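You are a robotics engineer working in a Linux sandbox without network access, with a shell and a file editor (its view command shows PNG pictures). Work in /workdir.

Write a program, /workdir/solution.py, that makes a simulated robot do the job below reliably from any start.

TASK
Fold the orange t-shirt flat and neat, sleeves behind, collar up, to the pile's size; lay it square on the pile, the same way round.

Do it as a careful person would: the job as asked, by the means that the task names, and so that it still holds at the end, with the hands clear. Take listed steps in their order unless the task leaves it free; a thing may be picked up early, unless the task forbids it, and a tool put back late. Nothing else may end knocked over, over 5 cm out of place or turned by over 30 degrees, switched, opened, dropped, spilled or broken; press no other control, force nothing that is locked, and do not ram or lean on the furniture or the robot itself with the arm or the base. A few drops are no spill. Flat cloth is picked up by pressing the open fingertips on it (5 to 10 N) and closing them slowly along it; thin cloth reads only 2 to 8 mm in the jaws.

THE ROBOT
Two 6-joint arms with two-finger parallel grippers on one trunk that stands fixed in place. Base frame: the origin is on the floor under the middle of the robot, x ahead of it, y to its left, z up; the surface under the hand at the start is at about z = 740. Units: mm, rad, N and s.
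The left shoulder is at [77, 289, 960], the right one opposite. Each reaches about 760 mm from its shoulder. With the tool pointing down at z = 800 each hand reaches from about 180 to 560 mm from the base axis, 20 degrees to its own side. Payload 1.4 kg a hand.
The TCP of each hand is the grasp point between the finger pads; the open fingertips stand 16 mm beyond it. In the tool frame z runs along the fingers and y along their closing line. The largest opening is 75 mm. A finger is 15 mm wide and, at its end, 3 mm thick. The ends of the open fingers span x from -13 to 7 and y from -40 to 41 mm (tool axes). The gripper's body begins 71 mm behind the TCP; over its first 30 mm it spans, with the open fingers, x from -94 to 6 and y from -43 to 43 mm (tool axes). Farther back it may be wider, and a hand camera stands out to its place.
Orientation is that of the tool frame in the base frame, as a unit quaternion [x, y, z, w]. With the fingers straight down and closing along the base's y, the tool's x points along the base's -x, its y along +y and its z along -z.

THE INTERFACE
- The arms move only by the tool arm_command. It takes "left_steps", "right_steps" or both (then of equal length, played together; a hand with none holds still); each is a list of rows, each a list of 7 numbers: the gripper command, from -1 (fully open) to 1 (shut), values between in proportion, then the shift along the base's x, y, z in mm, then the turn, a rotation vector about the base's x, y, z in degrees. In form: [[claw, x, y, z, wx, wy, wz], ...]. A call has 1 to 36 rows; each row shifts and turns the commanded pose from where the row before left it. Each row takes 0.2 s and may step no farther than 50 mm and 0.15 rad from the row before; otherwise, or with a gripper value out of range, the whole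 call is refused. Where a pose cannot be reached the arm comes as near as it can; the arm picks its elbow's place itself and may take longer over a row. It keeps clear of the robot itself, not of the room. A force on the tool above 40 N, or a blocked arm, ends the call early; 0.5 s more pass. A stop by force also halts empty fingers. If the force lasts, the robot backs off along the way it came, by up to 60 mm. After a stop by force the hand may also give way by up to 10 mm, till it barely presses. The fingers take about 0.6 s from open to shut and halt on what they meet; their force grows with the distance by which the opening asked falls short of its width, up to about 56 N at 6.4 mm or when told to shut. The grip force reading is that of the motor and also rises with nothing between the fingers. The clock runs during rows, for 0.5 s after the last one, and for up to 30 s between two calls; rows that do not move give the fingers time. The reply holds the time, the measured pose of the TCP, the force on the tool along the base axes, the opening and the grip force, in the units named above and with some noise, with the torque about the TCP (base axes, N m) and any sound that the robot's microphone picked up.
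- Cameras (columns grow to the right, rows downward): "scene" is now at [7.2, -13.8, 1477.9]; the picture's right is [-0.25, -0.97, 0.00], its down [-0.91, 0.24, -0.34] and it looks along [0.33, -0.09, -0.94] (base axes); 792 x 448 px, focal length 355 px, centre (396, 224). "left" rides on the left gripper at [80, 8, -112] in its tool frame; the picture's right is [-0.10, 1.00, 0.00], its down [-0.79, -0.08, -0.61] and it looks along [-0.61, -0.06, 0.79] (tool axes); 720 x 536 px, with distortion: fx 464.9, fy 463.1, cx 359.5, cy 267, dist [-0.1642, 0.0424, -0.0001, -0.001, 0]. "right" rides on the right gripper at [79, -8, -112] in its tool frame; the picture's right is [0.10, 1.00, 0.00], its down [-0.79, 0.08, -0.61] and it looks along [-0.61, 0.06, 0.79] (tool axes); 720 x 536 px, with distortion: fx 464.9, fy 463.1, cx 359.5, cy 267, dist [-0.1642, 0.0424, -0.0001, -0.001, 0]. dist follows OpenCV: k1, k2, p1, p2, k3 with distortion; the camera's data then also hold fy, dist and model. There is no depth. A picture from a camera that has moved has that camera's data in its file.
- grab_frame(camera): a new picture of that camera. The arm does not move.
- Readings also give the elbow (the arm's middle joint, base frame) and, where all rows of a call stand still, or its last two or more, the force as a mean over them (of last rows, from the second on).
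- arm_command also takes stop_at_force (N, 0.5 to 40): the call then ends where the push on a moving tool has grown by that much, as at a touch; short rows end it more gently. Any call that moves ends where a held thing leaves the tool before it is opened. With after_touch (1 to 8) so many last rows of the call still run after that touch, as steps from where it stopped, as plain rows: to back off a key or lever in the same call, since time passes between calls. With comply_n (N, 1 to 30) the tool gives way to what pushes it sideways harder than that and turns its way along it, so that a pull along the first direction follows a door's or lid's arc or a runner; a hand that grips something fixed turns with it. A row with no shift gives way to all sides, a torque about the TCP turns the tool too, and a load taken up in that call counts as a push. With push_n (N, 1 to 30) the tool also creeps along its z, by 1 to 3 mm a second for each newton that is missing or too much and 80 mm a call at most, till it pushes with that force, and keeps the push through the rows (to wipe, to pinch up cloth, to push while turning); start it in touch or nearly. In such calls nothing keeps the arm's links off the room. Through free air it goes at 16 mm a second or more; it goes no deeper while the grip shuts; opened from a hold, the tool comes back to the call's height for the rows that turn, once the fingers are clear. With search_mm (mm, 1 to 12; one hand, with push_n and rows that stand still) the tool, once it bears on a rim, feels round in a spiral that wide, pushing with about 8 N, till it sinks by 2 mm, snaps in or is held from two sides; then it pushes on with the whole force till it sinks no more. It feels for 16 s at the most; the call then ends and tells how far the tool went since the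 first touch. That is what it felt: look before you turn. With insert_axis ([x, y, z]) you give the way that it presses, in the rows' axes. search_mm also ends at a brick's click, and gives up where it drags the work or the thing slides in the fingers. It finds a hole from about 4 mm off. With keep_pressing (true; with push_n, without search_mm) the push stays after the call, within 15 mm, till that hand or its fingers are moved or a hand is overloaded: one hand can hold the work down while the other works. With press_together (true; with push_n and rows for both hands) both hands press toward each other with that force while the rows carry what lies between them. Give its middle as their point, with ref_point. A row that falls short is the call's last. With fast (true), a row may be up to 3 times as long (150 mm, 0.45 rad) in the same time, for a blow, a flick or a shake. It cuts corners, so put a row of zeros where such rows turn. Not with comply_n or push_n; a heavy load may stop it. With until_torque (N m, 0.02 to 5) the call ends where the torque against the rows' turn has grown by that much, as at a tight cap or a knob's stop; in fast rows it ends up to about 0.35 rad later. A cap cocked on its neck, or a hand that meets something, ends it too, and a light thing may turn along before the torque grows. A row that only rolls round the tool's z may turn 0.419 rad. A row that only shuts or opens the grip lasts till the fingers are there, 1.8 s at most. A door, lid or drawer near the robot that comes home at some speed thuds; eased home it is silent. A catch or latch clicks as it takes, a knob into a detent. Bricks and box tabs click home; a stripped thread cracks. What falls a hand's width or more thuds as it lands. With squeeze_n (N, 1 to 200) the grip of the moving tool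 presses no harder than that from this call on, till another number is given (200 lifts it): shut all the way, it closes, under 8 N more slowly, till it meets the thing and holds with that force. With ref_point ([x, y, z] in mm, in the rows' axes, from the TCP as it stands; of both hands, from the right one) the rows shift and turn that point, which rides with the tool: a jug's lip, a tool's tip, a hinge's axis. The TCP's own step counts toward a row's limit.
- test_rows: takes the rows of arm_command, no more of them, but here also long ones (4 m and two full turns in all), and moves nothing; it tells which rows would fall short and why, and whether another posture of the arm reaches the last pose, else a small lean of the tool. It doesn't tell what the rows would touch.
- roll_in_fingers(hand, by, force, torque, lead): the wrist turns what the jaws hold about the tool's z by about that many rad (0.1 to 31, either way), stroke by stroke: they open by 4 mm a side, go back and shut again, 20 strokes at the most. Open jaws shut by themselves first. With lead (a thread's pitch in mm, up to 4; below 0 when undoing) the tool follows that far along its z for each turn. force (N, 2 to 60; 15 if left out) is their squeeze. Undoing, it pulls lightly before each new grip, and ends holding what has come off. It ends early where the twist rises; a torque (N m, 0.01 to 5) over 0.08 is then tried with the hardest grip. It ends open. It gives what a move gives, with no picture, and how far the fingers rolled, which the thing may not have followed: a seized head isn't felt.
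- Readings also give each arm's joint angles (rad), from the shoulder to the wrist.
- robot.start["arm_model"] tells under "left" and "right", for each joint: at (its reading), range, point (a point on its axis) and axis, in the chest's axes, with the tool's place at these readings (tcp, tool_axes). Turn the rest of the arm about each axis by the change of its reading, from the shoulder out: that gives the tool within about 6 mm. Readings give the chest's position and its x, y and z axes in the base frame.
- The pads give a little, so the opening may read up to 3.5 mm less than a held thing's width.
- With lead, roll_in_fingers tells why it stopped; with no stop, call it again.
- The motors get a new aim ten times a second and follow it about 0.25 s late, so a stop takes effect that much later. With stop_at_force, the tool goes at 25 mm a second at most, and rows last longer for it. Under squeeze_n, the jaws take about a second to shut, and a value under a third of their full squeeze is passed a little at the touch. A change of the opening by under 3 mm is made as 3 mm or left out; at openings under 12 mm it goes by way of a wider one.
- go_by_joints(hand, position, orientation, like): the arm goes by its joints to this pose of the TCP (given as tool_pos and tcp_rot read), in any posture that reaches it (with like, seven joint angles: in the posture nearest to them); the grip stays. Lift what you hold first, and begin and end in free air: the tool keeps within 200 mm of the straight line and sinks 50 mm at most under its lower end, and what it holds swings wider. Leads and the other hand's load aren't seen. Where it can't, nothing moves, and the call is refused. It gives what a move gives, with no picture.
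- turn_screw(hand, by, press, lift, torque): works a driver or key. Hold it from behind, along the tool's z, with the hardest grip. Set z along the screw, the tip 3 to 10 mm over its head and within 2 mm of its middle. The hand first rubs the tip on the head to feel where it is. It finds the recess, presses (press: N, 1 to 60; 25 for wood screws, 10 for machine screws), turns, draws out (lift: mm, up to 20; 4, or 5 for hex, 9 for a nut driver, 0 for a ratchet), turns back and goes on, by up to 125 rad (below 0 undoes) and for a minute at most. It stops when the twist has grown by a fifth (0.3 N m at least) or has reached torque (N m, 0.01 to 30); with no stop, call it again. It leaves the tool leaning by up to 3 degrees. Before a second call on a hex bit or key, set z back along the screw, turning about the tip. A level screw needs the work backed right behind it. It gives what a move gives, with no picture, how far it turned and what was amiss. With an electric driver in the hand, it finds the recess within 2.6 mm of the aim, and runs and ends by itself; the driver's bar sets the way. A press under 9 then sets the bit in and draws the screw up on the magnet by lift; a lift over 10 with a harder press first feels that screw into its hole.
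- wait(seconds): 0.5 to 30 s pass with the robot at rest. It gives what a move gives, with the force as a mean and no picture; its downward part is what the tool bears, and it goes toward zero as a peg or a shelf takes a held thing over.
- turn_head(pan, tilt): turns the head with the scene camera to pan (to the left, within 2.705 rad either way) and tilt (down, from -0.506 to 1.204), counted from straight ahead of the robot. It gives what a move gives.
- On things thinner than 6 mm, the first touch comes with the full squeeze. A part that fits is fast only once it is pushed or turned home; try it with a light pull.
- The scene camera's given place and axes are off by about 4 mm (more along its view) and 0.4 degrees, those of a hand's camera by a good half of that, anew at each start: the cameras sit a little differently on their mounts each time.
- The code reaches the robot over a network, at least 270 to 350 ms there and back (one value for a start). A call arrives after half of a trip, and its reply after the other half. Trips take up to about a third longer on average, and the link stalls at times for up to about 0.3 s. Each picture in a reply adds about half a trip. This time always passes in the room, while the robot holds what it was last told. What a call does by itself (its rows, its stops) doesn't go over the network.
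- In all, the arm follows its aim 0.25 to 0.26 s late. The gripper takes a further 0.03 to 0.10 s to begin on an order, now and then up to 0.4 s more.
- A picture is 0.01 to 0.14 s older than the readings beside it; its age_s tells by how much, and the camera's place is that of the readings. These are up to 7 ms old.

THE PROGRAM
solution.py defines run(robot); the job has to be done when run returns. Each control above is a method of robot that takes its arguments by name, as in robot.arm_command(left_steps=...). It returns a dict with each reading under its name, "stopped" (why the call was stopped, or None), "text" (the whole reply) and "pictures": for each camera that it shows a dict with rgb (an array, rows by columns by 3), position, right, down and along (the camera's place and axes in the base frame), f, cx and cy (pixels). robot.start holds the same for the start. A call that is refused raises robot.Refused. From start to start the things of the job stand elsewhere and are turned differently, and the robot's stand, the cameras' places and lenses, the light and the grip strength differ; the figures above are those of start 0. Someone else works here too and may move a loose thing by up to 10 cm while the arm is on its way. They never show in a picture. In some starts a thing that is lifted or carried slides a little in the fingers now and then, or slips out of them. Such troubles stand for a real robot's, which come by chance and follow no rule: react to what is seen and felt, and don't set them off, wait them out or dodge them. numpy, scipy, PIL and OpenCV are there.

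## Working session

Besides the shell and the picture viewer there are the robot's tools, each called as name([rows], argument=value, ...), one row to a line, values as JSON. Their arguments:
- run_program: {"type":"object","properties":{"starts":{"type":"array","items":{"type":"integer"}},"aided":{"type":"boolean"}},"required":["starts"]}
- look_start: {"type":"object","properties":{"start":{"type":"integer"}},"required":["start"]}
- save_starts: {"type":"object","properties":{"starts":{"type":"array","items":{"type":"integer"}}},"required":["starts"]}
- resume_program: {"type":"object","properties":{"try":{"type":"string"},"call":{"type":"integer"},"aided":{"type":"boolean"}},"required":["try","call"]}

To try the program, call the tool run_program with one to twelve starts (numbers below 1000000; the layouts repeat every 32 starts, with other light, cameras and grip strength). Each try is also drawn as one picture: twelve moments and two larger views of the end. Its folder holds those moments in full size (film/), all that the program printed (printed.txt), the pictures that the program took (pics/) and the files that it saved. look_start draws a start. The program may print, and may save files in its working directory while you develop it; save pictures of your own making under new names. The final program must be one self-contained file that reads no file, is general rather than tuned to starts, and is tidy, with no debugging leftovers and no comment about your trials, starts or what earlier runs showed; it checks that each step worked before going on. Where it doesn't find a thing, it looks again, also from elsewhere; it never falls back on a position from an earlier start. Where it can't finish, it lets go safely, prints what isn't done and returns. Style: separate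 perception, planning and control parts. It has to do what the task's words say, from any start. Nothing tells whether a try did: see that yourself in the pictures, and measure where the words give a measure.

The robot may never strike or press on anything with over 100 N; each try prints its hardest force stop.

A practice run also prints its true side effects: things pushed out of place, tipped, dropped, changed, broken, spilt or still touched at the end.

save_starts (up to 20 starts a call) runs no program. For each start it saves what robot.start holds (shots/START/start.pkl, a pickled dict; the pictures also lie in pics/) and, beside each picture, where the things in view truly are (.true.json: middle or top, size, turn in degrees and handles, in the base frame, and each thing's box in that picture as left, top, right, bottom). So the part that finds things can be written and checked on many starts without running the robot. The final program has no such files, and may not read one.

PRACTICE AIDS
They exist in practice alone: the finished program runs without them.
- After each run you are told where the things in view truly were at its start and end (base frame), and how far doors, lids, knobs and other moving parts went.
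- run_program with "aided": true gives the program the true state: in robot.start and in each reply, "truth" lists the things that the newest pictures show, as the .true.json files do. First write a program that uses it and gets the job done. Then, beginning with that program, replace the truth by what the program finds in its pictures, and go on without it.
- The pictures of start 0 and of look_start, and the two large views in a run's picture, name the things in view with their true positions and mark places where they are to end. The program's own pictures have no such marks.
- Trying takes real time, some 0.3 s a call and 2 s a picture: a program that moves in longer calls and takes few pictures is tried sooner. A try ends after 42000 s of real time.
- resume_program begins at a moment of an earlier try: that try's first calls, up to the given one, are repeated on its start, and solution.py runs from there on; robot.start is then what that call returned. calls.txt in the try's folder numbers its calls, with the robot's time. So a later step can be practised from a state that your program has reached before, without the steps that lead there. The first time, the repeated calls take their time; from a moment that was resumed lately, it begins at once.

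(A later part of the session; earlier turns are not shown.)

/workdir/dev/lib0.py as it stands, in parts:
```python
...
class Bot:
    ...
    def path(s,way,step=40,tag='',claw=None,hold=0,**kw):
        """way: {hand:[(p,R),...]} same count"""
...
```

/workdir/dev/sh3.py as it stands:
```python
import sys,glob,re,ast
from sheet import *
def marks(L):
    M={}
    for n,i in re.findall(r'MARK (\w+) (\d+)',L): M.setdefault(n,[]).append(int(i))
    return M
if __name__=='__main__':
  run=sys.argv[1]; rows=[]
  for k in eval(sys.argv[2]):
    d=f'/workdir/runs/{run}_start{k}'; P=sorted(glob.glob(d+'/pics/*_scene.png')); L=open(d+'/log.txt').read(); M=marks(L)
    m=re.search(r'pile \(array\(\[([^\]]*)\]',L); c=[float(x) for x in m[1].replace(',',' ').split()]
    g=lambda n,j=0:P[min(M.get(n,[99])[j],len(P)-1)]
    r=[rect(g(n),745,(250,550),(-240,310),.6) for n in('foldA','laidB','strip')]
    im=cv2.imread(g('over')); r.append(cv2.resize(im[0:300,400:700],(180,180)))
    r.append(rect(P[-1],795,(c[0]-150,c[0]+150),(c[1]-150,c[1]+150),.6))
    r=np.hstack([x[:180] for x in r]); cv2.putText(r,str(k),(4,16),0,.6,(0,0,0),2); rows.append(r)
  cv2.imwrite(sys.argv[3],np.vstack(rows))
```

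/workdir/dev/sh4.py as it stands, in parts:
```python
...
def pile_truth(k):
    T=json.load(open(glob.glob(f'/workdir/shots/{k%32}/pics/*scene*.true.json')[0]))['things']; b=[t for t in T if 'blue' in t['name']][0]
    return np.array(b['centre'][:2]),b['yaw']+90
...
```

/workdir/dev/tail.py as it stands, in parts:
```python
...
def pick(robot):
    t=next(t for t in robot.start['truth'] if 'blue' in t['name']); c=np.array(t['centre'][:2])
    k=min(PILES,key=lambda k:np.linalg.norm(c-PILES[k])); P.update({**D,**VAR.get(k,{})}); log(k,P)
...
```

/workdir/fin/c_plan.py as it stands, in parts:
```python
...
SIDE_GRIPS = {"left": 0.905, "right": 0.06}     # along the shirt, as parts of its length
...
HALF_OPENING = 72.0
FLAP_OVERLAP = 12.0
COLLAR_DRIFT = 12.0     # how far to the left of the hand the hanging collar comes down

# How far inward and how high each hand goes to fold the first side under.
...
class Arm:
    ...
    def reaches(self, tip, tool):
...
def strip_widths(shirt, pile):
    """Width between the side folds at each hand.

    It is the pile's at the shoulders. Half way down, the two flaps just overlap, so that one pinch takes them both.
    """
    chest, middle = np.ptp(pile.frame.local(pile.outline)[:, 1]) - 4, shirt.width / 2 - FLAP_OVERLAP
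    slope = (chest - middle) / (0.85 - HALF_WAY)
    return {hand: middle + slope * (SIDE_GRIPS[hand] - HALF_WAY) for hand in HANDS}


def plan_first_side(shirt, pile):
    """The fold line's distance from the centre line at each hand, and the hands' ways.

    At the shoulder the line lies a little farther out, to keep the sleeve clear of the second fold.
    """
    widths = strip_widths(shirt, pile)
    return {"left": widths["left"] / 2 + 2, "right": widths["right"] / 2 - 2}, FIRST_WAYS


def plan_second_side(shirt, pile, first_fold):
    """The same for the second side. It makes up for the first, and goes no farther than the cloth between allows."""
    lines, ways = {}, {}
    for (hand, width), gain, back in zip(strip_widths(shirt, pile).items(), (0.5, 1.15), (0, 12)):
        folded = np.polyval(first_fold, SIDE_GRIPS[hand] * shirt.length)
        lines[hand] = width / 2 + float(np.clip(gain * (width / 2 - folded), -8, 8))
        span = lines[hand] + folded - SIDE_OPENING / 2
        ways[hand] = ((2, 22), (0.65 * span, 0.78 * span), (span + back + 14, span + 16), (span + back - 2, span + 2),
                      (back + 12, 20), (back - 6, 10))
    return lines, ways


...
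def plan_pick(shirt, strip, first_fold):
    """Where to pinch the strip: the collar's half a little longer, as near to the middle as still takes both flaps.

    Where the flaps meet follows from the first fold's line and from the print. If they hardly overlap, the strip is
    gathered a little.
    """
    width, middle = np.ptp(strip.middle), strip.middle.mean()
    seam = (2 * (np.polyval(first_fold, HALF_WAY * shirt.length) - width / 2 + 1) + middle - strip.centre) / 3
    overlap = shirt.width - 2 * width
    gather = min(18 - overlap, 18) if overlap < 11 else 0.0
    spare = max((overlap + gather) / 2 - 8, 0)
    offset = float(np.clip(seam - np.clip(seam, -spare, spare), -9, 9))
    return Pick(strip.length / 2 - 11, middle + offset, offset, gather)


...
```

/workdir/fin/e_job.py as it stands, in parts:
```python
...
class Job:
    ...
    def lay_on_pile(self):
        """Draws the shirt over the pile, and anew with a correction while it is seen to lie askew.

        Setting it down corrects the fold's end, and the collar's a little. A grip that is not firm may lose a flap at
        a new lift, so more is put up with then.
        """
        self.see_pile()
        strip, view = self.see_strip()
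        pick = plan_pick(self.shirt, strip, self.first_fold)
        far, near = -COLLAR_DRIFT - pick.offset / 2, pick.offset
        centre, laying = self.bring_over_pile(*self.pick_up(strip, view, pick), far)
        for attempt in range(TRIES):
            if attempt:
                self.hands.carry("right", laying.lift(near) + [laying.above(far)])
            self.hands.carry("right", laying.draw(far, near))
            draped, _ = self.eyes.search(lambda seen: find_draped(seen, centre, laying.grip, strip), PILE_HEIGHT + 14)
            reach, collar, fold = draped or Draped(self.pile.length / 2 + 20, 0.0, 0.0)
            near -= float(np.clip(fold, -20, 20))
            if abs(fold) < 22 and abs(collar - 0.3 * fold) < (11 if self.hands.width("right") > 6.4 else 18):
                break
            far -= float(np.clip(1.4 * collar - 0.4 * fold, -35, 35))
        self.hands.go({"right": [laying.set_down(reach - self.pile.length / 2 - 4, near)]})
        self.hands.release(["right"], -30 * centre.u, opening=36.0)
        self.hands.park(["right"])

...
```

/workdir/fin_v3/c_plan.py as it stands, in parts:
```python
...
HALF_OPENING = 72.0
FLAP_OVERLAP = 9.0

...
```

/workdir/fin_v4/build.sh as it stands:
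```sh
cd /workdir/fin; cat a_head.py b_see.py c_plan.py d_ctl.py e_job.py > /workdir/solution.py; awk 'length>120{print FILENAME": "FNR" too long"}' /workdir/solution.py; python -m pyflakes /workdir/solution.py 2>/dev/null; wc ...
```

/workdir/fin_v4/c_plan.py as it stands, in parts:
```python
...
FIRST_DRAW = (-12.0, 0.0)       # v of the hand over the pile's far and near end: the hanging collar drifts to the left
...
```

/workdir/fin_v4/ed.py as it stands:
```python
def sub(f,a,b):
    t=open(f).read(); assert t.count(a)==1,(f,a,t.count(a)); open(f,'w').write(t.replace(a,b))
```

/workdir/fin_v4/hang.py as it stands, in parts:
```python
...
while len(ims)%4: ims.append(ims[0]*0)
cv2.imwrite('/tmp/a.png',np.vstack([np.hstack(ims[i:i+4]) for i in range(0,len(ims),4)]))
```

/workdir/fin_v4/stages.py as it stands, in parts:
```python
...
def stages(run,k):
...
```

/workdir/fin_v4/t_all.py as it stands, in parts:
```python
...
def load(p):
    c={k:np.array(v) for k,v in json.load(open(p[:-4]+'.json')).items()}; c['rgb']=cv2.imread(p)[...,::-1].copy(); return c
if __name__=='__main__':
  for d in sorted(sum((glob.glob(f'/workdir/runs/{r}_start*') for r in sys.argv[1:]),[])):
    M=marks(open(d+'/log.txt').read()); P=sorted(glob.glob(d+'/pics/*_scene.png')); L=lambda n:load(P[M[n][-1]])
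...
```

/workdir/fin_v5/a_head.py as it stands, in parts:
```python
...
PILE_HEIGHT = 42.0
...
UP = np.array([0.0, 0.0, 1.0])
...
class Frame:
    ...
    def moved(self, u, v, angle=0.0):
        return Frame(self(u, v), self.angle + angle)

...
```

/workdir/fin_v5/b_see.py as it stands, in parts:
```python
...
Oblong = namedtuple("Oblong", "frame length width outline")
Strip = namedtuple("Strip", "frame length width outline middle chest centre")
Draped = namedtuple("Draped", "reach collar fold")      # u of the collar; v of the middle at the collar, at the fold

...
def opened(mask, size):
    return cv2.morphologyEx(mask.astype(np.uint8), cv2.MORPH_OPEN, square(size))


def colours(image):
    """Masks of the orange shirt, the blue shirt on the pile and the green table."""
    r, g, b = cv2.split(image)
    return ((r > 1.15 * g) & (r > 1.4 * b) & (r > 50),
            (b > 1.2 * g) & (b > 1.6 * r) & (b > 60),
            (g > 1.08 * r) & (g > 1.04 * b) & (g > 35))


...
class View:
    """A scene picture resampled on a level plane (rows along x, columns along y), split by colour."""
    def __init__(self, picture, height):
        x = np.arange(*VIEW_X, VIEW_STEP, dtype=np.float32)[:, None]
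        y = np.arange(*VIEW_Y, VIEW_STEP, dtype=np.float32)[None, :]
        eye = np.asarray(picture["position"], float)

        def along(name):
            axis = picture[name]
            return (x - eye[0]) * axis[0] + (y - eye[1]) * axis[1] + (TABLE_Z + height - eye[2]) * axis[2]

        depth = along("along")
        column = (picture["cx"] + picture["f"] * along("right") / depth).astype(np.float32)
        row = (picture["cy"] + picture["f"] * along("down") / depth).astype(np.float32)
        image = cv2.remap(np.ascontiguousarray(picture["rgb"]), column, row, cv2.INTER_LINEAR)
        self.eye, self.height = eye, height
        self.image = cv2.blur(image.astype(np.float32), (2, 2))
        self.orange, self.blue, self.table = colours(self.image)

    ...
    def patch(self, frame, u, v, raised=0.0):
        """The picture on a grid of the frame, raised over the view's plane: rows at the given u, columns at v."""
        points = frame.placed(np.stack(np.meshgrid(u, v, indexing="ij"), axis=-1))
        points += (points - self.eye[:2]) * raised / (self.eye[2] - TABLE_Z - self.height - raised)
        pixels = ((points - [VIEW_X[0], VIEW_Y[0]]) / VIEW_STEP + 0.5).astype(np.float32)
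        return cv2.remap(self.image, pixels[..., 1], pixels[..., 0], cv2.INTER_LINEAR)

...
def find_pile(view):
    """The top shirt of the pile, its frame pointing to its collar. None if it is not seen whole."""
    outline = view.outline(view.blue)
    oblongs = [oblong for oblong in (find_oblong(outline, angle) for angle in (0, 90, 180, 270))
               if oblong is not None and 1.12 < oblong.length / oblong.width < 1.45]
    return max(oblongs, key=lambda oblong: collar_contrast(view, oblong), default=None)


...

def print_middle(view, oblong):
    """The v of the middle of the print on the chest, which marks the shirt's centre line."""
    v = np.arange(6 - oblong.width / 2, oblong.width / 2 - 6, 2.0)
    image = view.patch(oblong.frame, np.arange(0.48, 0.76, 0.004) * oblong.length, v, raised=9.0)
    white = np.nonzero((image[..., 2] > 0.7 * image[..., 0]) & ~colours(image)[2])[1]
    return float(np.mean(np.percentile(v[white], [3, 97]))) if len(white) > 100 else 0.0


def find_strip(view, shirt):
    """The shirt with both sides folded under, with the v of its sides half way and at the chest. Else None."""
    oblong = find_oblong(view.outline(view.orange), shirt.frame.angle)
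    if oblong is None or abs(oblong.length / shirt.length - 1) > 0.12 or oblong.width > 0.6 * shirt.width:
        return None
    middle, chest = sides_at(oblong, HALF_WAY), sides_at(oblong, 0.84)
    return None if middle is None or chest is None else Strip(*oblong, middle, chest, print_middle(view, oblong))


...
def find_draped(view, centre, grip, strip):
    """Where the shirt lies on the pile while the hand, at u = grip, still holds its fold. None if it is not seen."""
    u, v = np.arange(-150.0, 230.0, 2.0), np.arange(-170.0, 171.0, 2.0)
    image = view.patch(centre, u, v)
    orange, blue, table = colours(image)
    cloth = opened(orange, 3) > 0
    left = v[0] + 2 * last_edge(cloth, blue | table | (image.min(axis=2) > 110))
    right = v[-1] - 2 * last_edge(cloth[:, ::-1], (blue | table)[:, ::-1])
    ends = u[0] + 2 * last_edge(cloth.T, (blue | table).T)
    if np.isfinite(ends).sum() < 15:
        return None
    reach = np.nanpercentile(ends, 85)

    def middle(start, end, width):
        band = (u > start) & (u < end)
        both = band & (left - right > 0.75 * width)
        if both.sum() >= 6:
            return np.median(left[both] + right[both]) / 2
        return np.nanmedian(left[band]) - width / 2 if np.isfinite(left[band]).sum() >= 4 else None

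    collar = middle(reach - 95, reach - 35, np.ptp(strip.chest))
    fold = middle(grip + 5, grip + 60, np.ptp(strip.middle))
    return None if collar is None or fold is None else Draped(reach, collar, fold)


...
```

```bash
cd /workdir/fin; cat > cal4.py <<'EOF'
import pickle,numpy as np
R=pickle.load(open('/tmp/cal3.pkl','rb'))
names='run k n r0 c0 f0 r c f fu fm cnt PL nu top nv nw fv fw W chest L'.split(); D={n:R[:,i] for i,n in enumerate(names)}
bad={(27,102),(27,110),(32,81),(32,88),(26,99),(26,67)}
ok=np.array([(int(a),int(b)) not in bad for a,b in R[:,:2]])
D['pull']=np.clip(D['r']-D['PL']/2-4,12,45); D['corr']=-np.clip(D['f'],-20,20)
def fit(y,xs,m=ok):
    A=np.c_[tuple(D[x] for x in xs)+(np.ones(len(R)),)][m]; Y=D[y][m]
    c,*_=np.linalg.lstsq(A,Y,rcond=None); r=Y-A@c; cov=np.linalg.inv(A.T@A)*r.var()
    print(y,'n',m.sum(),' '.join(f'{x}:{a:.2f}±{e:.2f}' for x,a,e in zip(xs+['const'],c,np.sqrt(np.diag(cov)))),'res %.1f'%r.std(),'raw %.1f mean %.1f'%(Y.std(),Y.mean()))
fit('nv',['f']); fit('nv',['f','c']); fit('fv',['c']); fit('fv',['c','f']); fit('nu',['r','pull']); fit('top',['r','pull']); fit('nw',['W']); fit('fw',['chest']); fit('fw',['chest','W'])
m=ok&(D['run']>=32); print(D['c0'][m].mean(),D['c0'][m].std(),D['f0'][m].mean(),D['f0'][m].std(),np.median(D['c0'][m]),np.median(D['f0'][m]))
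print(np.corrcoef(D['c0'][ok],D['f0'][ok])[0,1])
EOF
python cal4.py
cat > cal5.py <<'EOF'
from t_all import *
from stages import stages
for r in sys.argv[1:]:
  for d in sorted(glob.glob(f'/workdir/runs/{r}_start*')):
    k=d.split('start')[1]; o=stages(r,k); C=o['C']; s=o['strip']; st=o['S']
    pile=find_pile(View(C[s+1],34)); cen=pile.frame.moved(pile.length/2,0); grip=27-(st.length/2+11-33)/2
    def top(v,F,u,vv,raised=0.):
        im=v.patch(F,u,vv,raised); w=opened((im[...,2]>0.7*im[...,0])&(im[...,0]>150)&~colours(im)[2],2); n=np.nonzero(w)[0]
        return (u[int(np.percentile(n,99))],len(n)) if len(n)>15 else (np.nan,len(n))
    t0,_=top(View(C[s],8),st.frame,np.arange(200,400,2.),np.arange(-40,41,2.),9.); dist=st.length-t0
    out=[]
    for i in range(s+5,len(C)-2):
        v=View(C[i],56); im=v.patch(cen,np.arange(-100.,60,2),np.arange(-90.,60,2))
        if (im.max(2)<70).mean()>0.05 and (dd:=find_draped(v,cen,grip,st)):
            t,n=top(v,cen,np.arange(-60,100,2.),np.arange(-50,51,2.)+dd.collar); out=[dd.reach,t+dist,n]
    t,n=top(View(C[-1],56),cen,np.arange(-60,100,2.),np.arange(-50,51,2.))
    print(r,k,'dist %.0f'%dist,np.array(out),'final %.0f'%(t+dist))
EOF
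python cal5.py 026 032 033 2>&1 | grep -v Warn
```

```text
nv n 42 f:0.17±0.14 const:3.88±1.21 res 6.7 raw 6.8 mean 3.1
nv n 42 f:0.16±0.17 c:0.00±0.18 const:3.87±1.35 res 6.7 raw 6.8 mean 3.1
fv n 42 c:0.87±0.14 const:0.27±1.04 res 6.7 raw 9.2 mean 0.9
fv n 42 c:0.91±0.18 f:-0.07±0.17 const:-0.06±1.35 res 6.7 raw 9.2 mean 0.9
nu n 42 r:1.19±0.22 pull:-2.05±0.60 const:-227.86±21.55 res 5.9 raw 7.7 mean -112.0
top n 42 r:0.90±0.12 pull:-1.52±0.33 const:28.35±11.98 res 3.3 raw 5.0 mean 116.2
nw n 42 W:0.98±0.13 const:8.05±20.43 res 4.9 raw 7.5 mean 161.5
fw n 42 chest:1.15±0.23 const:-15.45±40.70 res 8.6 raw 10.9 mean 192.0
fw n 42 chest:0.98±0.24 W:0.42±0.24 const:-50.43±44.07 res 8.3 raw 10.9 mean 192.0
-1.2799338711802342 11.464150930831707 -7.381162349850235 12.373971641831096 -4.0 -9.55524387634928
0.8644058023248187
026 67 dist 117 [130. 163. 651.] final 157
026 72 dist 114 [130. 150. 239.] final 132
026 77 dist 118 [122. 136. 172.] final 120
026 78 dist 119 [108. 129. 150.] final 117
026 81 dist 114 [112. 132. 263.] final 124
026 82 dist 115 [115. 139. 203.] final 127
026 86 dist 112 [124. 144. 298.] final 126
026 87 dist 118 [120. 152. 140.] final 138
026 89 dist 115 [119. 133. 125.] final 125
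026 94 dist 117 [116. 109. 170.] final 111
026 98 dist 117 [117. 133. 221.] final 119
026 99 dist 116 [146. 176. 711.] final 170
032 79 dist 119 [122. 141. 203.] final 135
032 80 dist 117 [126. 147. 205.] final 129
032 81 dist 116 [138. 126.  86.] final 108
032 82 dist 117 [112. 137. 280.] final 125
032 83 dist 118 [122. 144. 457.] final 130
032 84 dist 117 [120. 133. 368.] final 119
032 85 dist 115 [124. 139. 522.] final 131
032 86 dist 119 [126. 145. 309.] final 131
032 87 dist 120 [114. 144.  89.] final 128
032 88 dist 115 [130. 145. 239.] final 117
032 89 dist 117 [124. 129.  86.] final 129
032 90 dist 118 [118. 140. 272.] final 126
033 111 dist 116 [114. 144. 286.] final 134
033 112 dist 120 [118. 138. 235.] final 128
033 113 dist 120 [116. 138. 170.] final 126
033 114 dist 111 [118. 143. 408.] final 129
033 115 dist 114 [136. 144. 364.] final 112
033 116 dist 115 [120. 137. 433.] final 121
033 117 dist 120 [118. 136. 506.] final 130
033 118 dist 116 [126. 136. 346.] final 130
033 119 dist 118 [128. 152. 165.] final 132
033 120 dist 117 [118. 167. 430.] final 149
033 121 dist 117 [116. 123. 143.] final 125
033 122 dist 116 [114. 130. 259.] final 208
```

```bash
cd /workdir/fin; cat hang.py; cat > cal6.py <<'EOF'
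from t_all import *
from stages import stages
import pickle
R=pickle.load(open('/tmp/cal3.pkl','rb')); ims=[]; out=[]
for row in R:
    r,k='%03d'%row[0],str(int(row[1]))
    if row[0]<32: continue
    o=stages(r,k); C=o['C']; s=o['strip']; st=o['S']
    pile=find_pile(View(C[s+1],34)); cen=pile.frame.moved(pile.length/2,0); hanging=st.length/2+11-33
    c=C[s+4]; V,Z=np.meshgrid(np.arange(170,-171,-2.),np.arange(hanging+110,-10,-2.))
    Pn=cen(1.07*hanging,0)+V[...,None]*cen.v+(Z[...,None]+PILE_HEIGHT)*UP; d=Pn-c['position']; w=d@c['along']
    im=cv2.remap(c['rgb'],(c['cx']+c['f']*(d@c['right'])/w).astype('f4'),(c['cy']+c['f']*(d@c['down'])/w).astype('f4'),cv2.INTER_LINEAR)[...,::-1].copy()
    cv2.line(im,(85,0),(85,200),(255,255,0),1); cv2.putText(im,'%s %.0f %.0f'%(k,row[4],row[5]),(4,14),0,.45,(255,255,255),1); ims.append(im[:150])
while len(ims)%6: ims.append(ims[0]*0)
cv2.imwrite('/tmp/a.png',np.vstack([np.hstack(ims[i:i+6]) for i in range(0,len(ims),6)]))
EOF
python cal6.py
```

```text
from stages import *
run=sys.argv[1]; ims=[]
for k in sys.argv[2:]:
    o=stages(run,k); C=o['C']; i=o['strip']+4; c=C[i]; im=c['rgb'][...,::-1]
    m=opened(colours(c['rgb'].astype('f4'))[0],3); px=contour(m,50); cy,cx=px.mean(axis=0).astype(int)
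    t=cv2.getRectSubPix(np.ascontiguousarray(im),(150,150),(float(cx),float(cy))); t=cv2.resize(t,None,fx=2.1,fy=2.1,interpolation=cv2.INTER_CUBIC); cv2.putText(t,k,(4,20),0,.7,(255,255,255),2); ims.append(t)
    pile=o['pile']; centre=pile.frame.moved(pile.length/2,0); st=o['S']; hang=st.length-half_line(st)[0]-33
    print(k,'pile',centre.origin[:2],'%.0f'%centre.angle,[np.array(find_draped(View(C[j],56),centre,27-hang/2,st) or [0]) for j in range(i+1,min(i+4,len(C)))])
while len(ims)%4: ims.append(ims[0]*0)
cv2.imwrite('/tmp/a.png',np.vstack([np.hstack(ims[i:i+4]) for i in range(0,len(ims),4)]))
```

View /tmp/a.png

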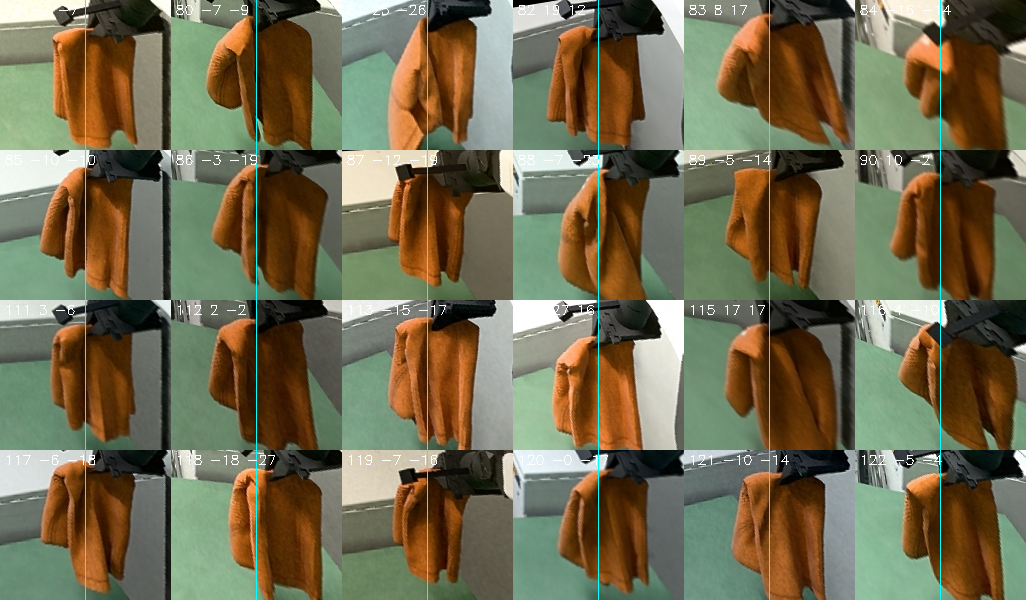

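```bash
cd /workdir/fin; cat >> cal4.py <<'EOF'
import sys; sys.path.insert(0,'/workdir/dev')
from sh4 import pile_truth
T=[pile_truth(int(k)) for k in D['k']]; D['x']=np.array([t[0][0]-390 for t in T]); D['y']=np.array([t[0][1]+380 for t in T]); D['a']=np.array([t[1] for t in T]); D['new']=(D['run']>=32)*1.
for y in('c0','f0'):
    fit(y,['x','y','a','new']); fit(y,['y','new'])
fit('nv',['x','y','a']); fit('fv',['c','x','y','a']); fit('nu',['x','y','a']); fit('r0',['x','y','a'])
for i in np.argsort(D['y']): print(int(D['run'][i]),int(D['k'][i]),'xy %4.0f %4.0f a %4.0f'%(D['x'][i],D['y'][i],D['a'][i]),'c %4.0f f %4.0f'%(D['c0'][i],D['f0'][i]),'' if ok[i] else 'bad')
EOF
python cal4.py | tail -n +12
```

```text
c0 n 42 x:0.01±0.03 y:-0.03±0.04 a:0.08±0.16 new:-8.72±4.17 const:7.70±3.23 res 13.0 raw 13.8 mean 2.7
c0 n 42 y:-0.02±0.03 new:-8.22±4.04 const:6.98±2.93 res 13.1 raw 13.8 mean 2.7
f0 n 42 x:-0.01±0.03 y:-0.06±0.03 a:0.17±0.14 new:-6.95±3.64 const:-0.03±2.82 res 11.4 raw 12.3 mean -4.6
f0 n 42 y:-0.05±0.03 new:-5.72±3.59 const:-1.57±2.60 res 11.6 raw 12.3 mean -4.6
nv n 42 x:0.02±0.02 y:-0.01±0.02 a:0.01±0.08 const:3.24±1.12 res 6.7 raw 6.8 mean 3.1
fv n 42 c:0.86±0.14 x:0.01±0.02 y:-0.00±0.02 a:0.06±0.08 const:0.60±1.12 res 6.6 raw 9.2 mean 0.9
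nu n 42 x:0.02±0.02 y:0.04±0.02 a:0.02±0.08 const:-111.91±1.19 res 7.1 raw 7.7 mean -112.0
r0 n 42 x:0.01±0.02 y:-0.01±0.02 a:0.07±0.08 const:120.84±1.13 res 6.7 raw 6.8 mean 120.5
26 72 xy   53 -120 a  -23 c    1 f  -14 
27 104 xy   53 -120 a  -23 c   -6 f   -6 
32 83 xy  -88 -104 a    9 c    8 f   17 
33 115 xy  -88 -104 a    9 c   17 f   17 
32 82 xy   15  -96 a  -23 c   19 f   12 
26 82 xy   15  -96 a  -23 c   34 f   21 
33 114 xy   15  -96 a  -23 c   27 f   16 
27 106 xy  -48  -46 a    8 c  -10 f  -15 
32 89 xy  -66  -24 a  -17 c   -5 f  -14 
33 121 xy  -66  -24 a  -17 c  -10 f  -14 
26 89 xy  -66  -24 a  -17 c   -1 f  -14 
26 78 xy    0  -20 a  -25 c   19 f    2 
27 110 xy    0  -20 a  -25 c   11 f  -21 bad
27 105 xy  -47  -20 a  -30 c  -17 f   -7 
27 100 xy   45  -19 a   -3 c   23 f   11 
27 101 xy   92  -13 a  -17 c    4 f   -7 
32 79 xy   47   -8 a   -6 c   -2 f   -7 
33 111 xy   47   -8 a   -6 c    3 f   -6 
26 77 xy  -97   -3 a    5 c   10 f   -2 
27 109 xy  -97   -3 a    5 c    5 f    4 
33 117 xy   24    2 a  -13 c   -6 f  -18 
32 85 xy   24    2 a  -13 c  -10 f  -10 
32 84 xy   21    8 a   24 c  -16 f  -14 
33 116 xy   21    8 a   24 c    4 f  -10 
32 87 xy  129   10 a  -13 c  -12 f  -19 
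26 87 xy  129   10 a  -13 c  -13 f  -19 
33 119 xy  129   10 a  -13 c   -7 f  -16 
27 103 xy  125   18 a   -8 c    7 f   -0 
26 94 xy  -49   19 a   -4 c   18 f    8 
27 102 xy  -91   27 a   -4 c   32 f   19 bad
32 81 xy  -59   29 a  -26 c   25 f  -26 bad
26 81 xy  -59   29 a  -26 c   -2 f   -3 
33 113 xy  -59   29 a  -26 c  -15 f  -17 
32 88 xy   23   34 a   -4 c   -7 f  -23 bad
33 120 xy   23   34 a   -4 c   -0 f  -17 
27 107 xy  113   39 a   13 c   14 f   14 
33 118 xy  -69   57 a    6 c  -18 f  -27 
32 86 xy  -69   57 a    6 c   -3 f  -19 
26 86 xy  -69   57 a    6 c   -5 f  -18 
32 90 xy    0   64 a   14 c   10 f   -2 
33 122 xy    0   64 a   14 c   -5 f   -4 
27 108 xy  -27   72 a  -12 c    9 f   -6 
32 80 xy  -69   79 a   12 c   -7 f   -9 
33 112 xy  -69   79 a   12 c    2 f   -2 
26 98 xy    5  104 a   15 c    7 f    1 
27 131 xy   17  137 a   -9 c   43 f   20 
26 67 xy   17  137 a   -9 c    7 f   -8 bad
26 99 xy   17  137 a   -9 c   17 f    8 bad
```

```bash
cd /workdir/fin; cat > /tmp/e.py <<'EOF'
from ed import sub
sub('b_see.py','''Strip = namedtuple("Strip", "frame length width outline middle chest centre")
''','''Strip = namedtuple("Strip", "frame length width outline middle chest centre lead")
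''')
sub('b_see.py','''def print_middle(view, oblong):
    """The v of the middle of the print on the chest, which marks the shirt's centre line."""
    v = np.arange(6 - oblong.width / 2, oblong.width / 2 - 6, 2.0)
    image = view.patch(oblong.frame, np.arange(0.48, 0.76, 0.004) * oblong.length, v, raised=9.0)
    white = np.nonzero((image[..., 2] > 0.7 * image[..., 0]) & ~colours(image)[2])[1]
    return float(np.mean(np.percentile(v[white], [3, 97]))) if len(white) > 100 else 0.0


def find_strip(view, shirt):
    """The shirt with both sides folded under, with the v of its sides half way and at the chest. Else None."""
''','''def find_print(view, frame, u, v, raised=0.0):
    """The v of the middle and the u of the top of the white print on that grid of the frame, or None."""
    image = view.patch(frame, u, v, raised)
    white = (image[..., 2] > 0.7 * image[..., 0]) & (image[..., 0] > 0.8 * np.percentile(image[..., 0], 70))
    rows, columns = np.nonzero(white & ~colours(image)[2])
    return (np.percentile(v[columns], [3, 97]).mean(), np.percentile(u[rows], 98)) if len(rows) > 100 else None


def find_strip(view, shirt):
    """The shirt with both sides folded under, or None.

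    It tells the v of its sides half way and at the chest, the v of the print, which marks the shirt's centre line,
    and by how much the collar leads the print.
    """
''')
sub('b_see.py','''    return None if middle is None or chest is None else Strip(*oblong, middle, chest, print_middle(view, oblong))
''','''    u, v = np.arange(0.48, 0.79, 0.004) * oblong.length, np.arange(6 - oblong.width / 2, oblong.width / 2 - 6, 2.0)
    centre, top = find_print(view, oblong.frame, u, v, raised=9.0) or (0.0, oblong.length)
    return None if middle is None or chest is None else Strip(*oblong, middle, chest, centre, oblong.length - top)
''')
sub('b_see.py','''    """Where the shirt lies on the pile while the hand, at u = grip, still holds its fold. None if it is not seen."""
''','''    """Where the shirt lies on the pile while the hand, at u = grip, still holds its fold. None if it is not seen.

    A collar that droops over the pile's far edge is partly out of sight; the print then tells how far it reaches.
    """
''')
sub('b_see.py','''    return None if collar is None or fold is None else Draped(reach, collar, fold)
''','''    if collar is None or fold is None:
        return None
    seen = find_print(view, centre, np.arange(-50.0, 75.0, 2.0), collar + np.arange(-44.0, 45.0, 2.0), raised=15.0)
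    return Draped(max(reach, seen[1] + strip.lead - 12) if seen else reach, collar, fold)
''')
sub('c_plan.py','FLAP_OVERLAP = 12.0','FLAP_OVERLAP = 9.0')
sub('c_plan.py','[:, 1]) - 4, shirt.width / 2 - FLAP_OVERLAP','[:, 1]) - 6, shirt.width / 2 - FLAP_OVERLAP')
sub('c_plan.py','''COLLAR_DRIFT = 12.0     # how far to the left of the hand the hanging collar comes down
''','''FIRST_DRAW = (-10.0, 3.0)       # v of the hand over the pile's far and near end: the hanging collar drifts to the left
''')
sub('c_plan.py','min(18 - overlap, 18) if','min(18 - overlap, 24) if')
sub('e_job.py','far, near = -COLLAR_DRIFT - pick.offset / 2, pick.offset','far, near = FIRST_DRAW[0] - pick.offset / 2, FIRST_DRAW[1] + pick.offset')
sub('e_job.py','''abs(collar - 0.3 * fold) < (11 if''','''abs(collar) < (11 if''')
sub('e_job.py','''        Setting it down corrects the fold's end, and the collar's a little. A grip that is not firm may lose a flap at
        a new lift, so more is put up with then.
''','''        The fold's end is corrected as it is set down. A grip that is not firm may lose a flap at a new lift, so more
        is put up with then.
''')
EOF
PYTHONPATH=. python /tmp/e.py && bash build.sh; cp /tmp/cal3.pkl /tmp/cal3_old.pkl; python cal3.py 026 027 032 033 >/dev/null 2>&1; python - <<'EOF'
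import pickle,numpy as np,sys
sys.path[:0]=['/workdir/fin']
a=pickle.load(open('/tmp/cal3_old.pkl','rb')); b=pickle.load(open('/tmp/cal3.pkl','rb'))
print(len(a),len(b))
print(' | '.join('%d:%d %.0f>%.0f nu%.0f'%(x[0],x[1],x[6],y[6],x[13]) for x,y in zip(a,b) if abs(x[6]-y[6])>1))
EOF
python stages.py 033 111 112 113 114 115 116 117 118 119 120 121 122 | awk '{printf "%s ",$NF}'
```

```text
1165 /workdir/solution.py
48 48
26:67 130>141 nu-81 | 26:87 120>128 nu-101 | 26:98 117>118 nu-112 | 26:99 146>154 nu-66 | 27:103 118>125 nu-109 | 27:104 128>131 nu-103 | 27:106 114>116 nu-116 | 27:107 124>132 nu-102 | 27:108 108>109 nu-125 | 27:110 142>171 nu-101 | 27:131 120>127 nu-91 | 32:80 126>129 nu-111 | 32:83 122>128 nu-119 | 32:86 126>128 nu-104 | 32:90 118>121 nu-116 | 33:111 114>122 nu-115 | 33:112 118>120 nu-108 | 33:113 116>117 nu-125 | 33:114 118>121 nu-121 | 33:120 118>144 nu-100
7 -1 1 8 4 1 -5 2 -4 2 -4 5 
```

```bash
cd /workdir/fin; cat > /tmp/e.py <<'EOF'
from ed import sub
sub('c_plan.py','FLAP_OVERLAP = 9.0','FLAP_OVERLAP = 8.0')
sub('c_plan.py','[:, 1]) - 6, shirt.width / 2 - FLAP_OVERLAP','[:, 1]) - 4, shirt.width / 2 - FLAP_OVERLAP')
sub('c_plan.py','''    for (hand, width), gain, back in zip(strip_widths(shirt, pile).items(), (0.5, 1.15), (0, 12)):
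        folded = np.polyval(first_fold, SIDE_GRIPS[hand] * shirt.length)
        lines[hand] = width / 2 + float(np.clip(gain * (width / 2 - folded), -8, 8))
''','''    widths = strip_widths(shirt, pile)
    for hand, flare, gain, back in (("left", 3, 0.5, 0), ("right", 0, 1.15, 12)):
        half, folded = widths[hand] / 2, np.polyval(first_fold, SIDE_GRIPS[hand] * shirt.length)
        lines[hand] = half - flare + float(np.clip(gain * (half - folded), -8, 8))
''')
sub('c_plan.py','''    """The same for the second side. It makes up for the first, and goes no farther than the cloth between allows."""
''','''    """The same for the second side. It makes up for the first, and goes no farther than the cloth between allows.

    The shoulder flares out a little when it is let go, so it is pinched that much farther in.
    """
''')
EOF
PYTHONPATH=. python /tmp/e.py && bash build.sh && python fake3.py 021 18; mkdir -p ../fin_v6; cp [a-e]_*.py ../fin_v6/
```

```text
1169 /workdir/solution.py
The shirt is folded and lies on the pile: against the pile its length differs by -5 mm, its width by 3 mm, its edges by up to 5 mm and its direction by -2 degrees; it fills 83% of its rectangle
18 time 157 calls 55
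```

run_program(starts=[123,124,125,126,127,128,129,130,132,133,134,163])

```text
start 123: the program ran to its end; ended at 131 s after 70 calls; force stops 0; side effects: none; picture: runs/034_start123/film.png
truly, at the start (base frame, mm): orange t-shirt middle [513.0, 77.0, 742.0], its own corners (two of the hem, then the upper outer ends) [[252.0, 191.0, 742.0], [321.0, -134.0, 742.0], [678.0, -146.0, 743.0], [572.0, 348.0, 743.0]], the middle of its top edge [711.0, 120.0, 742.0], 100% lying open; folded blue t-shirt middle [394.0, -336.0, 771.0], turned -94.0 degrees; folded white t-shirt middle [392.0, -336.0, 750.0], turned -96.0 degrees
truly, at the end (base frame, mm): orange t-shirt middle [386.0, -326.0, 796.0], its own corners (two of the hem, then the upper outer ends) [[491.0, -311.0, 789.0], [473.0, -340.0, 797.0], [445.0, -287.0, 795.0], [437.0, -322.0, 796.0]], the middle of its top edge [491.0, -348.0, 783.0], 25% lying open; folded blue t-shirt middle [393.0, -334.0, 771.0], turned -95.0 degrees; folded white t-shirt middle [392.0, -335.0, 750.0], turned -98.0 degrees
The shirt is folded and lies on the pile: against the pile its length differs by -3 mm, its width by -6 mm, its edges by up to 5 mm and its direction by -2 degrees; it fills 86% of its rectangle

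start 124: the program ran to its end; ended at 134 s after 70 calls; force stops 0; side effects: none; picture: runs/034_start124/film.png
truly, at the start (base frame, mm): orange t-shirt middle [495.0, 124.0, 742.0], its own corners (two of the hem, then the upper outer ends) [[254.0, 277.0, 742.0], [274.0, -56.0, 742.0], [625.0, -121.0, 743.0], [595.0, 383.0, 743.0]], the middle of its top edge [698.0, 136.0, 742.0], 100% lying open; folded blue t-shirt middle [447.0, -328.0, 771.0], turned -81.0 degrees; folded white t-shirt middle [447.0, -319.0, 750.0], turned -84.0 degrees
truly, at the end (base frame, mm): orange t-shirt middle [433.0, -323.0, 797.0], its own corners (two of the hem, then the upper outer ends) [[529.0, -294.0, 792.0], [515.0, -312.0, 791.0], [489.0, -309.0, 807.0], [475.0, -289.0, 800.0]], the middle of its top edge [537.0, -301.0, 792.0], 25% lying open; folded blue t-shirt middle [447.0, -327.0, 771.0], turned -81.0 degrees; folded white t-shirt middle [447.0, -319.0, 750.0], turned -84.0 degrees
The shirt is folded and lies on the pile: against the pile its length differs by 4 mm, its width by 11 mm, its edges by up to 17 mm and its direction by 3 degrees; it fills 84% of its rectangle

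start 125: the program ran to its end; ended at 118 s after 66 calls; force stops 0; side effects: none; picture: runs/034_start125/film.png
truly, at the start (base frame, mm): orange t-shirt middle [436.0, 47.0, 742.0], its own corners (two of the hem, then the upper outer ends) [[200.0, 207.0, 742.0], [210.0, -126.0, 742.0], [558.0, -202.0, 743.0], [544.0, 303.0, 743.0]], the middle of its top edge [639.0, 53.0, 742.0], 100% lying open; folded blue t-shirt middle [373.0, -344.0, 771.0], turned -98.0 degrees; folded white t-shirt middle [371.0, -346.0, 750.0], turned -101.0 degrees
truly, at the end (base frame, mm): orange t-shirt middle [361.0, -346.0, 795.0], its own corners (two of the hem, then the upper outer ends) [[447.0, -363.0, 794.0], [440.0, -368.0, 792.0], [421.0, -325.0, 796.0], [419.0, -383.0, 792.0]], the middle of its top edge [475.0, -364.0, 783.0], 26% lying open; folded blue t-shirt middle [373.0, -344.0, 771.0], turned -98.0 degrees; folded white t-shirt middle [371.0, -346.0, 750.0], turned -101.0 degrees
truly, parts that move: washing machine start button slides from 0 (shut) to 2 (open) mm: -0 at the start, -0 to -0 on the way, -0 at the end
The shirt is folded and lies on the pile: against the pile its length differs by 2 mm, its width by -8 mm, its edges by up to 14 mm and its direction by -3 degrees; it fills 87% of its rectangle

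start 126: the program ran to its end; ended at 173 s after 82 calls; force stops 0; side effects: none; picture: runs/034_start126/film.png
truly, at the start (base frame, mm): orange t-shirt middle [493.0, 33.0, 742.0], its own corners (two of the hem, then the upper outer ends) [[273.0, 214.0, 742.0], [252.0, -118.0, 742.0], [592.0, -226.0, 743.0], [624.0, 278.0, 743.0]], the middle of its top edge [696.0, 21.0, 742.0], 100% lying open; folded blue t-shirt middle [341.0, -361.0, 771.0], turned -94.0 degrees; folded white t-shirt middle [339.0, -362.0, 750.0], turned -97.0 degrees
truly, at the end (base frame, mm): orange t-shirt middle [316.0, -351.0, 796.0], its own corners (two of the hem, then the upper outer ends) [[405.0, -321.0, 789.0], [412.0, -380.0, 791.0], [372.0, -305.0, 810.0], [387.0, -401.0, 797.0]], the middle of its top edge [426.0, -393.0, 790.0], 27% lying open; folded blue t-shirt middle [341.0, -361.0, 771.0], turned -94.0 degrees; folded white t-shirt middle [339.0, -362.0, 750.0], turned -97.0 degrees
The shirt is folded and lies on the pile: against the pile its length differs by 4 mm, its width by 1 mm, its edges by up to 16 mm and its direction by -3 degrees; it fills 84% of its rectangle

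start 127: the program ran to its end; ended at 157 s after 78 calls; force stops 0; side effects: none; picture: runs/034_start127/film.png
truly, at the start (base frame, mm): orange t-shirt middle [480.0, 5.0, 742.0], its own corners (two of the hem, then the upper outer ends) [[262.0, 189.0, 742.0], [236.0, -143.0, 742.0], [575.0, -255.0, 743.0], [614.0, 248.0, 743.0]], the middle of its top edge [682.0, -10.0, 742.0], 100% lying open; folded blue t-shirt middle [403.0, -401.0, 771.0], turned -75.0 degrees; folded white t-shirt middle [401.0, -392.0, 750.0], turned -78.0 degrees
truly, at the end (base frame, mm): orange t-shirt middle [382.0, -407.0, 795.0], its own corners (two of the hem, then the upper outer ends) [[446.0, -386.0, 789.0], [444.0, -405.0, 785.0], [435.0, -341.0, 798.0], [456.0, -394.0, 784.0]], the middle of its top edge [498.0, -376.0, 783.0], 28% lying open; folded blue t-shirt middle [403.0, -401.0, 771.0], turned -75.0 degrees; folded white t-shirt middle [401.0, -392.0, 750.0], turned -78.0 degrees
The shirt is folded and lies on the pile: against the pile its length differs by 15 mm, its width by 10 mm, its edges by up to 16 mm and its direction by 4 degrees; it fills 83% of its rectangle

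start 128: the program ran to its end; ended at 153 s after 77 calls; force stops 0; side effects: none; picture: runs/034_start128/film.png
truly, at the start (base frame, mm): orange t-shirt middle [464.0, -24.0, 742.0], its own corners (two of the hem, then the upper outer ends) [[212.0, 110.0, 742.0], [257.0, -220.0, 742.0], [612.0, -259.0, 743.0], [544.0, 241.0, 743.0]], the middle of its top edge [665.0, 3.0, 742.0], 100% lying open; folded blue t-shirt middle [303.0, -463.0, 771.0], turned -90.0 degrees; folded white t-shirt middle [302.0, -461.0, 750.0], turned -92.0 degrees
truly, at the end (base frame, mm): orange t-shirt middle [302.0, -465.0, 794.0], its own corners (two of the hem, then the upper outer ends) [[393.0, -473.0, 792.0], [392.0, -497.0, 793.0], [363.0, -425.0, 799.0], [373.0, -507.0, 792.0]], the middle of its top edge [413.0, -479.0, 783.0], 27% lying open; folded blue t-shirt middle [303.0, -463.0, 771.0], turned -90.0 degrees; folded white t-shirt middle [302.0, -461.0, 750.0], turned -92.0 degrees
The shirt is folded and lies on the pile: against the pile its length differs by 9 mm, its width by 15 mm, its edges by up to 15 mm and its direction by -3 degrees; it fills 82% of its rectangle

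start 129: the program ran to its end; ended at 120 s after 65 calls; force stops 0; side effects: none; picture: runs/034_start129/film.png
truly, at the start (base frame, mm): orange t-shirt middle [482.0, 81.0, 742.0], its own corners (two of the hem, then the upper outer ends) [[282.0, 284.0, 742.0], [226.0, -45.0, 742.0], [553.0, -187.0, 743.0], [637.0, 310.0, 743.0]], the middle of its top edge [682.0, 47.0, 742.0], 100% lying open; folded blue t-shirt middle [368.0, -380.0, 771.0], turned -91.0 degrees; folded white t-shirt middle [366.0, -378.0, 750.0], turned -94.0 degrees
truly, at the end (base frame, mm): orange t-shirt middle [356.0, -373.0, 795.0], its own corners (two of the hem, then the upper outer ends) [[443.0, -377.0, 792.0], [429.0, -389.0, 792.0], [417.0, -309.0, 807.0], [423.0, -400.0, 791.0]], the middle of its top edge [468.0, -377.0, 783.0], 26% lying open; folded blue t-shirt middle [368.0, -379.0, 771.0], turned -91.0 degrees; folded white t-shirt middle [366.0, -378.0, 750.0], turned -94.0 degrees
The shirt is folded and lies on the pile: against the pile its length differs by 5 mm, its width by -3 mm, its edges by up to 12 mm and its direction by 1 degrees; it fills 83% of its rectangle

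start 130: the program ran to its end; ended at 126 s after 65 calls; force stops 0; side effects: none; picture: runs/034_start130/film.png
truly, at the start (base frame, mm): orange t-shirt middle [510.0, 138.0, 742.0], its own corners (two of the hem, then the upper outer ends) [[286.0, 314.0, 742.0], [272.0, -19.0, 742.0], [614.0, -120.0, 743.0], [636.0, 385.0, 743.0]], the middle of its top edge [713.0, 129.0, 742.0], 100% lying open; folded blue t-shirt middle [395.0, -276.0, 771.0], turned -75.0 degrees; folded white t-shirt middle [394.0, -267.0, 750.0], turned -78.0 degrees
truly, at the end (base frame, mm): orange t-shirt middle [383.0, -290.0, 794.0], its own corners (two of the hem, then the upper outer ends) [[468.0, -270.0, 796.0], [465.0, -288.0, 799.0], [424.0, -237.0, 794.0], [462.0, -325.0, 793.0]], the middle of its top edge [497.0, -276.0, 786.0], 26% lying open; folded blue t-shirt middle [395.0, -276.0, 771.0], turned -75.0 degrees; folded white t-shirt middle [394.0, -267.0, 750.0], turned -77.0 degrees
The shirt is folded and lies on the pile: against the pile its length differs by 6 mm, its width by -4 mm, its edges by up to 15 mm and its direction by -2 degrees; it fills 84% of its rectangle

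start 132: the program ran to its end; ended at 145 s after 75 calls; force stops 0; side effects: none; picture: runs/034_start132/film.png
truly, at the start (base frame, mm): orange t-shirt middle [424.0, 20.0, 742.0], its own corners (two of the hem, then the upper outer ends) [[199.0, 194.0, 742.0], [187.0, -139.0, 742.0], [530.0, -237.0, 743.0], [548.0, 268.0, 743.0]], the middle of its top edge [627.0, 12.0, 742.0], 100% lying open; folded blue t-shirt middle [435.0, -399.0, 771.0], turned -93.0 degrees; folded white t-shirt middle [433.0, -399.0, 750.0], turned -95.0 degrees
truly, at the end (base frame, mm): orange t-shirt middle [423.0, -403.0, 794.0], its own corners (two of the hem, then the upper outer ends) [[507.0, -447.0, 796.0], [513.0, -432.0, 791.0], [469.0, -341.0, 791.0], [482.0, -461.0, 798.0]], the middle of its top edge [534.0, -423.0, 795.0], 25% lying open; folded blue t-shirt middle [434.0, -399.0, 771.0], turned -93.0 degrees; folded white t-shirt middle [433.0, -399.0, 750.0], turned -95.0 degrees
The shirt is folded and lies on the pile: against the pile its length differs by 9 mm, its width by -8 mm, its edges by up to 10 mm and its direction by -3 degrees; it fills 86% of its rectangle

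start 133: the program ran to its end; ended at 141 s after 76 calls; force stops 0; side effects: none; picture: runs/034_start133/film.png
truly, at the start (base frame, mm): orange t-shirt middle [489.0, 18.0, 742.0], its own corners (two of the hem, then the upper outer ends) [[230.0, 138.0, 742.0], [293.0, -189.0, 742.0], [649.0, -208.0, 743.0], [554.0, 287.0, 743.0]], the middle of its top edge [688.0, 56.0, 742.0], 100% lying open; folded blue t-shirt middle [482.0, -393.0, 771.0], turned -107.0 degrees; folded white t-shirt middle [480.0, -389.0, 750.0], turned -110.0 degrees
truly, at the end (base frame, mm): orange t-shirt middle [469.0, -382.0, 795.0], its own corners (two of the hem, then the upper outer ends) [[559.0, -414.0, 799.0], [558.0, -405.0, 791.0], [519.0, -331.0, 802.0], [504.0, -426.0, 791.0]], the middle of its top edge [566.0, -432.0, 790.0], 25% lying open; folded blue t-shirt middle [482.0, -393.0, 771.0], turned -107.0 degrees; folded white t-shirt middle [480.0, -389.0, 750.0], turned -110.0 degrees
The shirt is folded and lies on the pile: against the pile its length differs by -2 mm, its width by -5 mm, its edges by up to 6 mm and its direction by -3 degrees; it fills 90% of its rectangle

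start 134: the program ran to its end; ended at 146 s after 76 calls; force stops 0; side effects: none; picture: runs/034_start134/film.png
truly, at the start (base frame, mm): orange t-shirt middle [462.0, 21.0, 742.0], its own corners (two of the hem, then the upper outer ends) [[221.0, 173.0, 742.0], [241.0, -159.0, 742.0], [592.0, -224.0, 743.0], [561.0, 280.0, 743.0]], the middle of its top edge [665.0, 33.0, 742.0], 100% lying open; folded blue t-shirt middle [299.0, -353.0, 771.0], turned -94.0 degrees; folded white t-shirt middle [297.0, -354.0, 750.0], turned -96.0 degrees
truly, at the end (base frame, mm): orange t-shirt middle [292.0, -353.0, 795.0], its own corners (two of the hem, then the upper outer ends) [[384.0, -356.0, 795.0], [377.0, -346.0, 789.0], [346.0, -306.0, 796.0], [350.0, -352.0, 792.0]], the middle of its top edge [396.0, -386.0, 783.0], 26% lying open; folded blue t-shirt middle [299.0, -353.0, 771.0], turned -94.0 degrees; folded white t-shirt middle [297.0, -354.0, 750.0], turned -96.0 degrees
The shirt is folded and lies on the pile: against the pile its length differs by -6 mm, its width by 5 mm, its edges by up to 14 mm and its direction by -5 degrees; it fills 84% of its rectangle

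start 163: the program ran to its end; ended at 217 s after 111 calls; force stops 0; side effects: none; picture: runs/034_start163/film.png
truly, at the start (base frame, mm): orange t-shirt middle [537.0, 82.0, 742.0], its own corners (two of the hem, then the upper outer ends) [[312.0, 257.0, 742.0], [299.0, -75.0, 742.0], [642.0, -175.0, 743.0], [662.0, 329.0, 743.0]], the middle of its top edge [740.0, 74.0, 742.0], 100% lying open; folded blue t-shirt middle [407.0, -243.0, 771.0], turned -99.0 degrees; folded white t-shirt middle [405.0, -245.0, 750.0], turned -101.0 degrees
truly, at the end (base frame, mm): orange t-shirt middle [405.0, -214.0, 794.0], its own corners (two of the hem, then the upper outer ends) [[461.0, -197.0, 786.0], [454.0, -203.0, 784.0], [502.0, -179.0, 791.0], [478.0, -282.0, 783.0]], the middle of its top edge [527.0, -237.0, 771.0], 28% lying open; folded blue t-shirt middle [407.0, -243.0, 771.0], turned -99.0 degrees; folded white t-shirt middle [405.0, -245.0, 750.0], turned -101.0 degrees
Not done: the shirt does not lie neatly on the pile: against the pile its length differs by 15 mm, its width by 2 mm, its edges by up to 26 mm and its direction by -2 degrees; it fills 78% of its rectangle
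```

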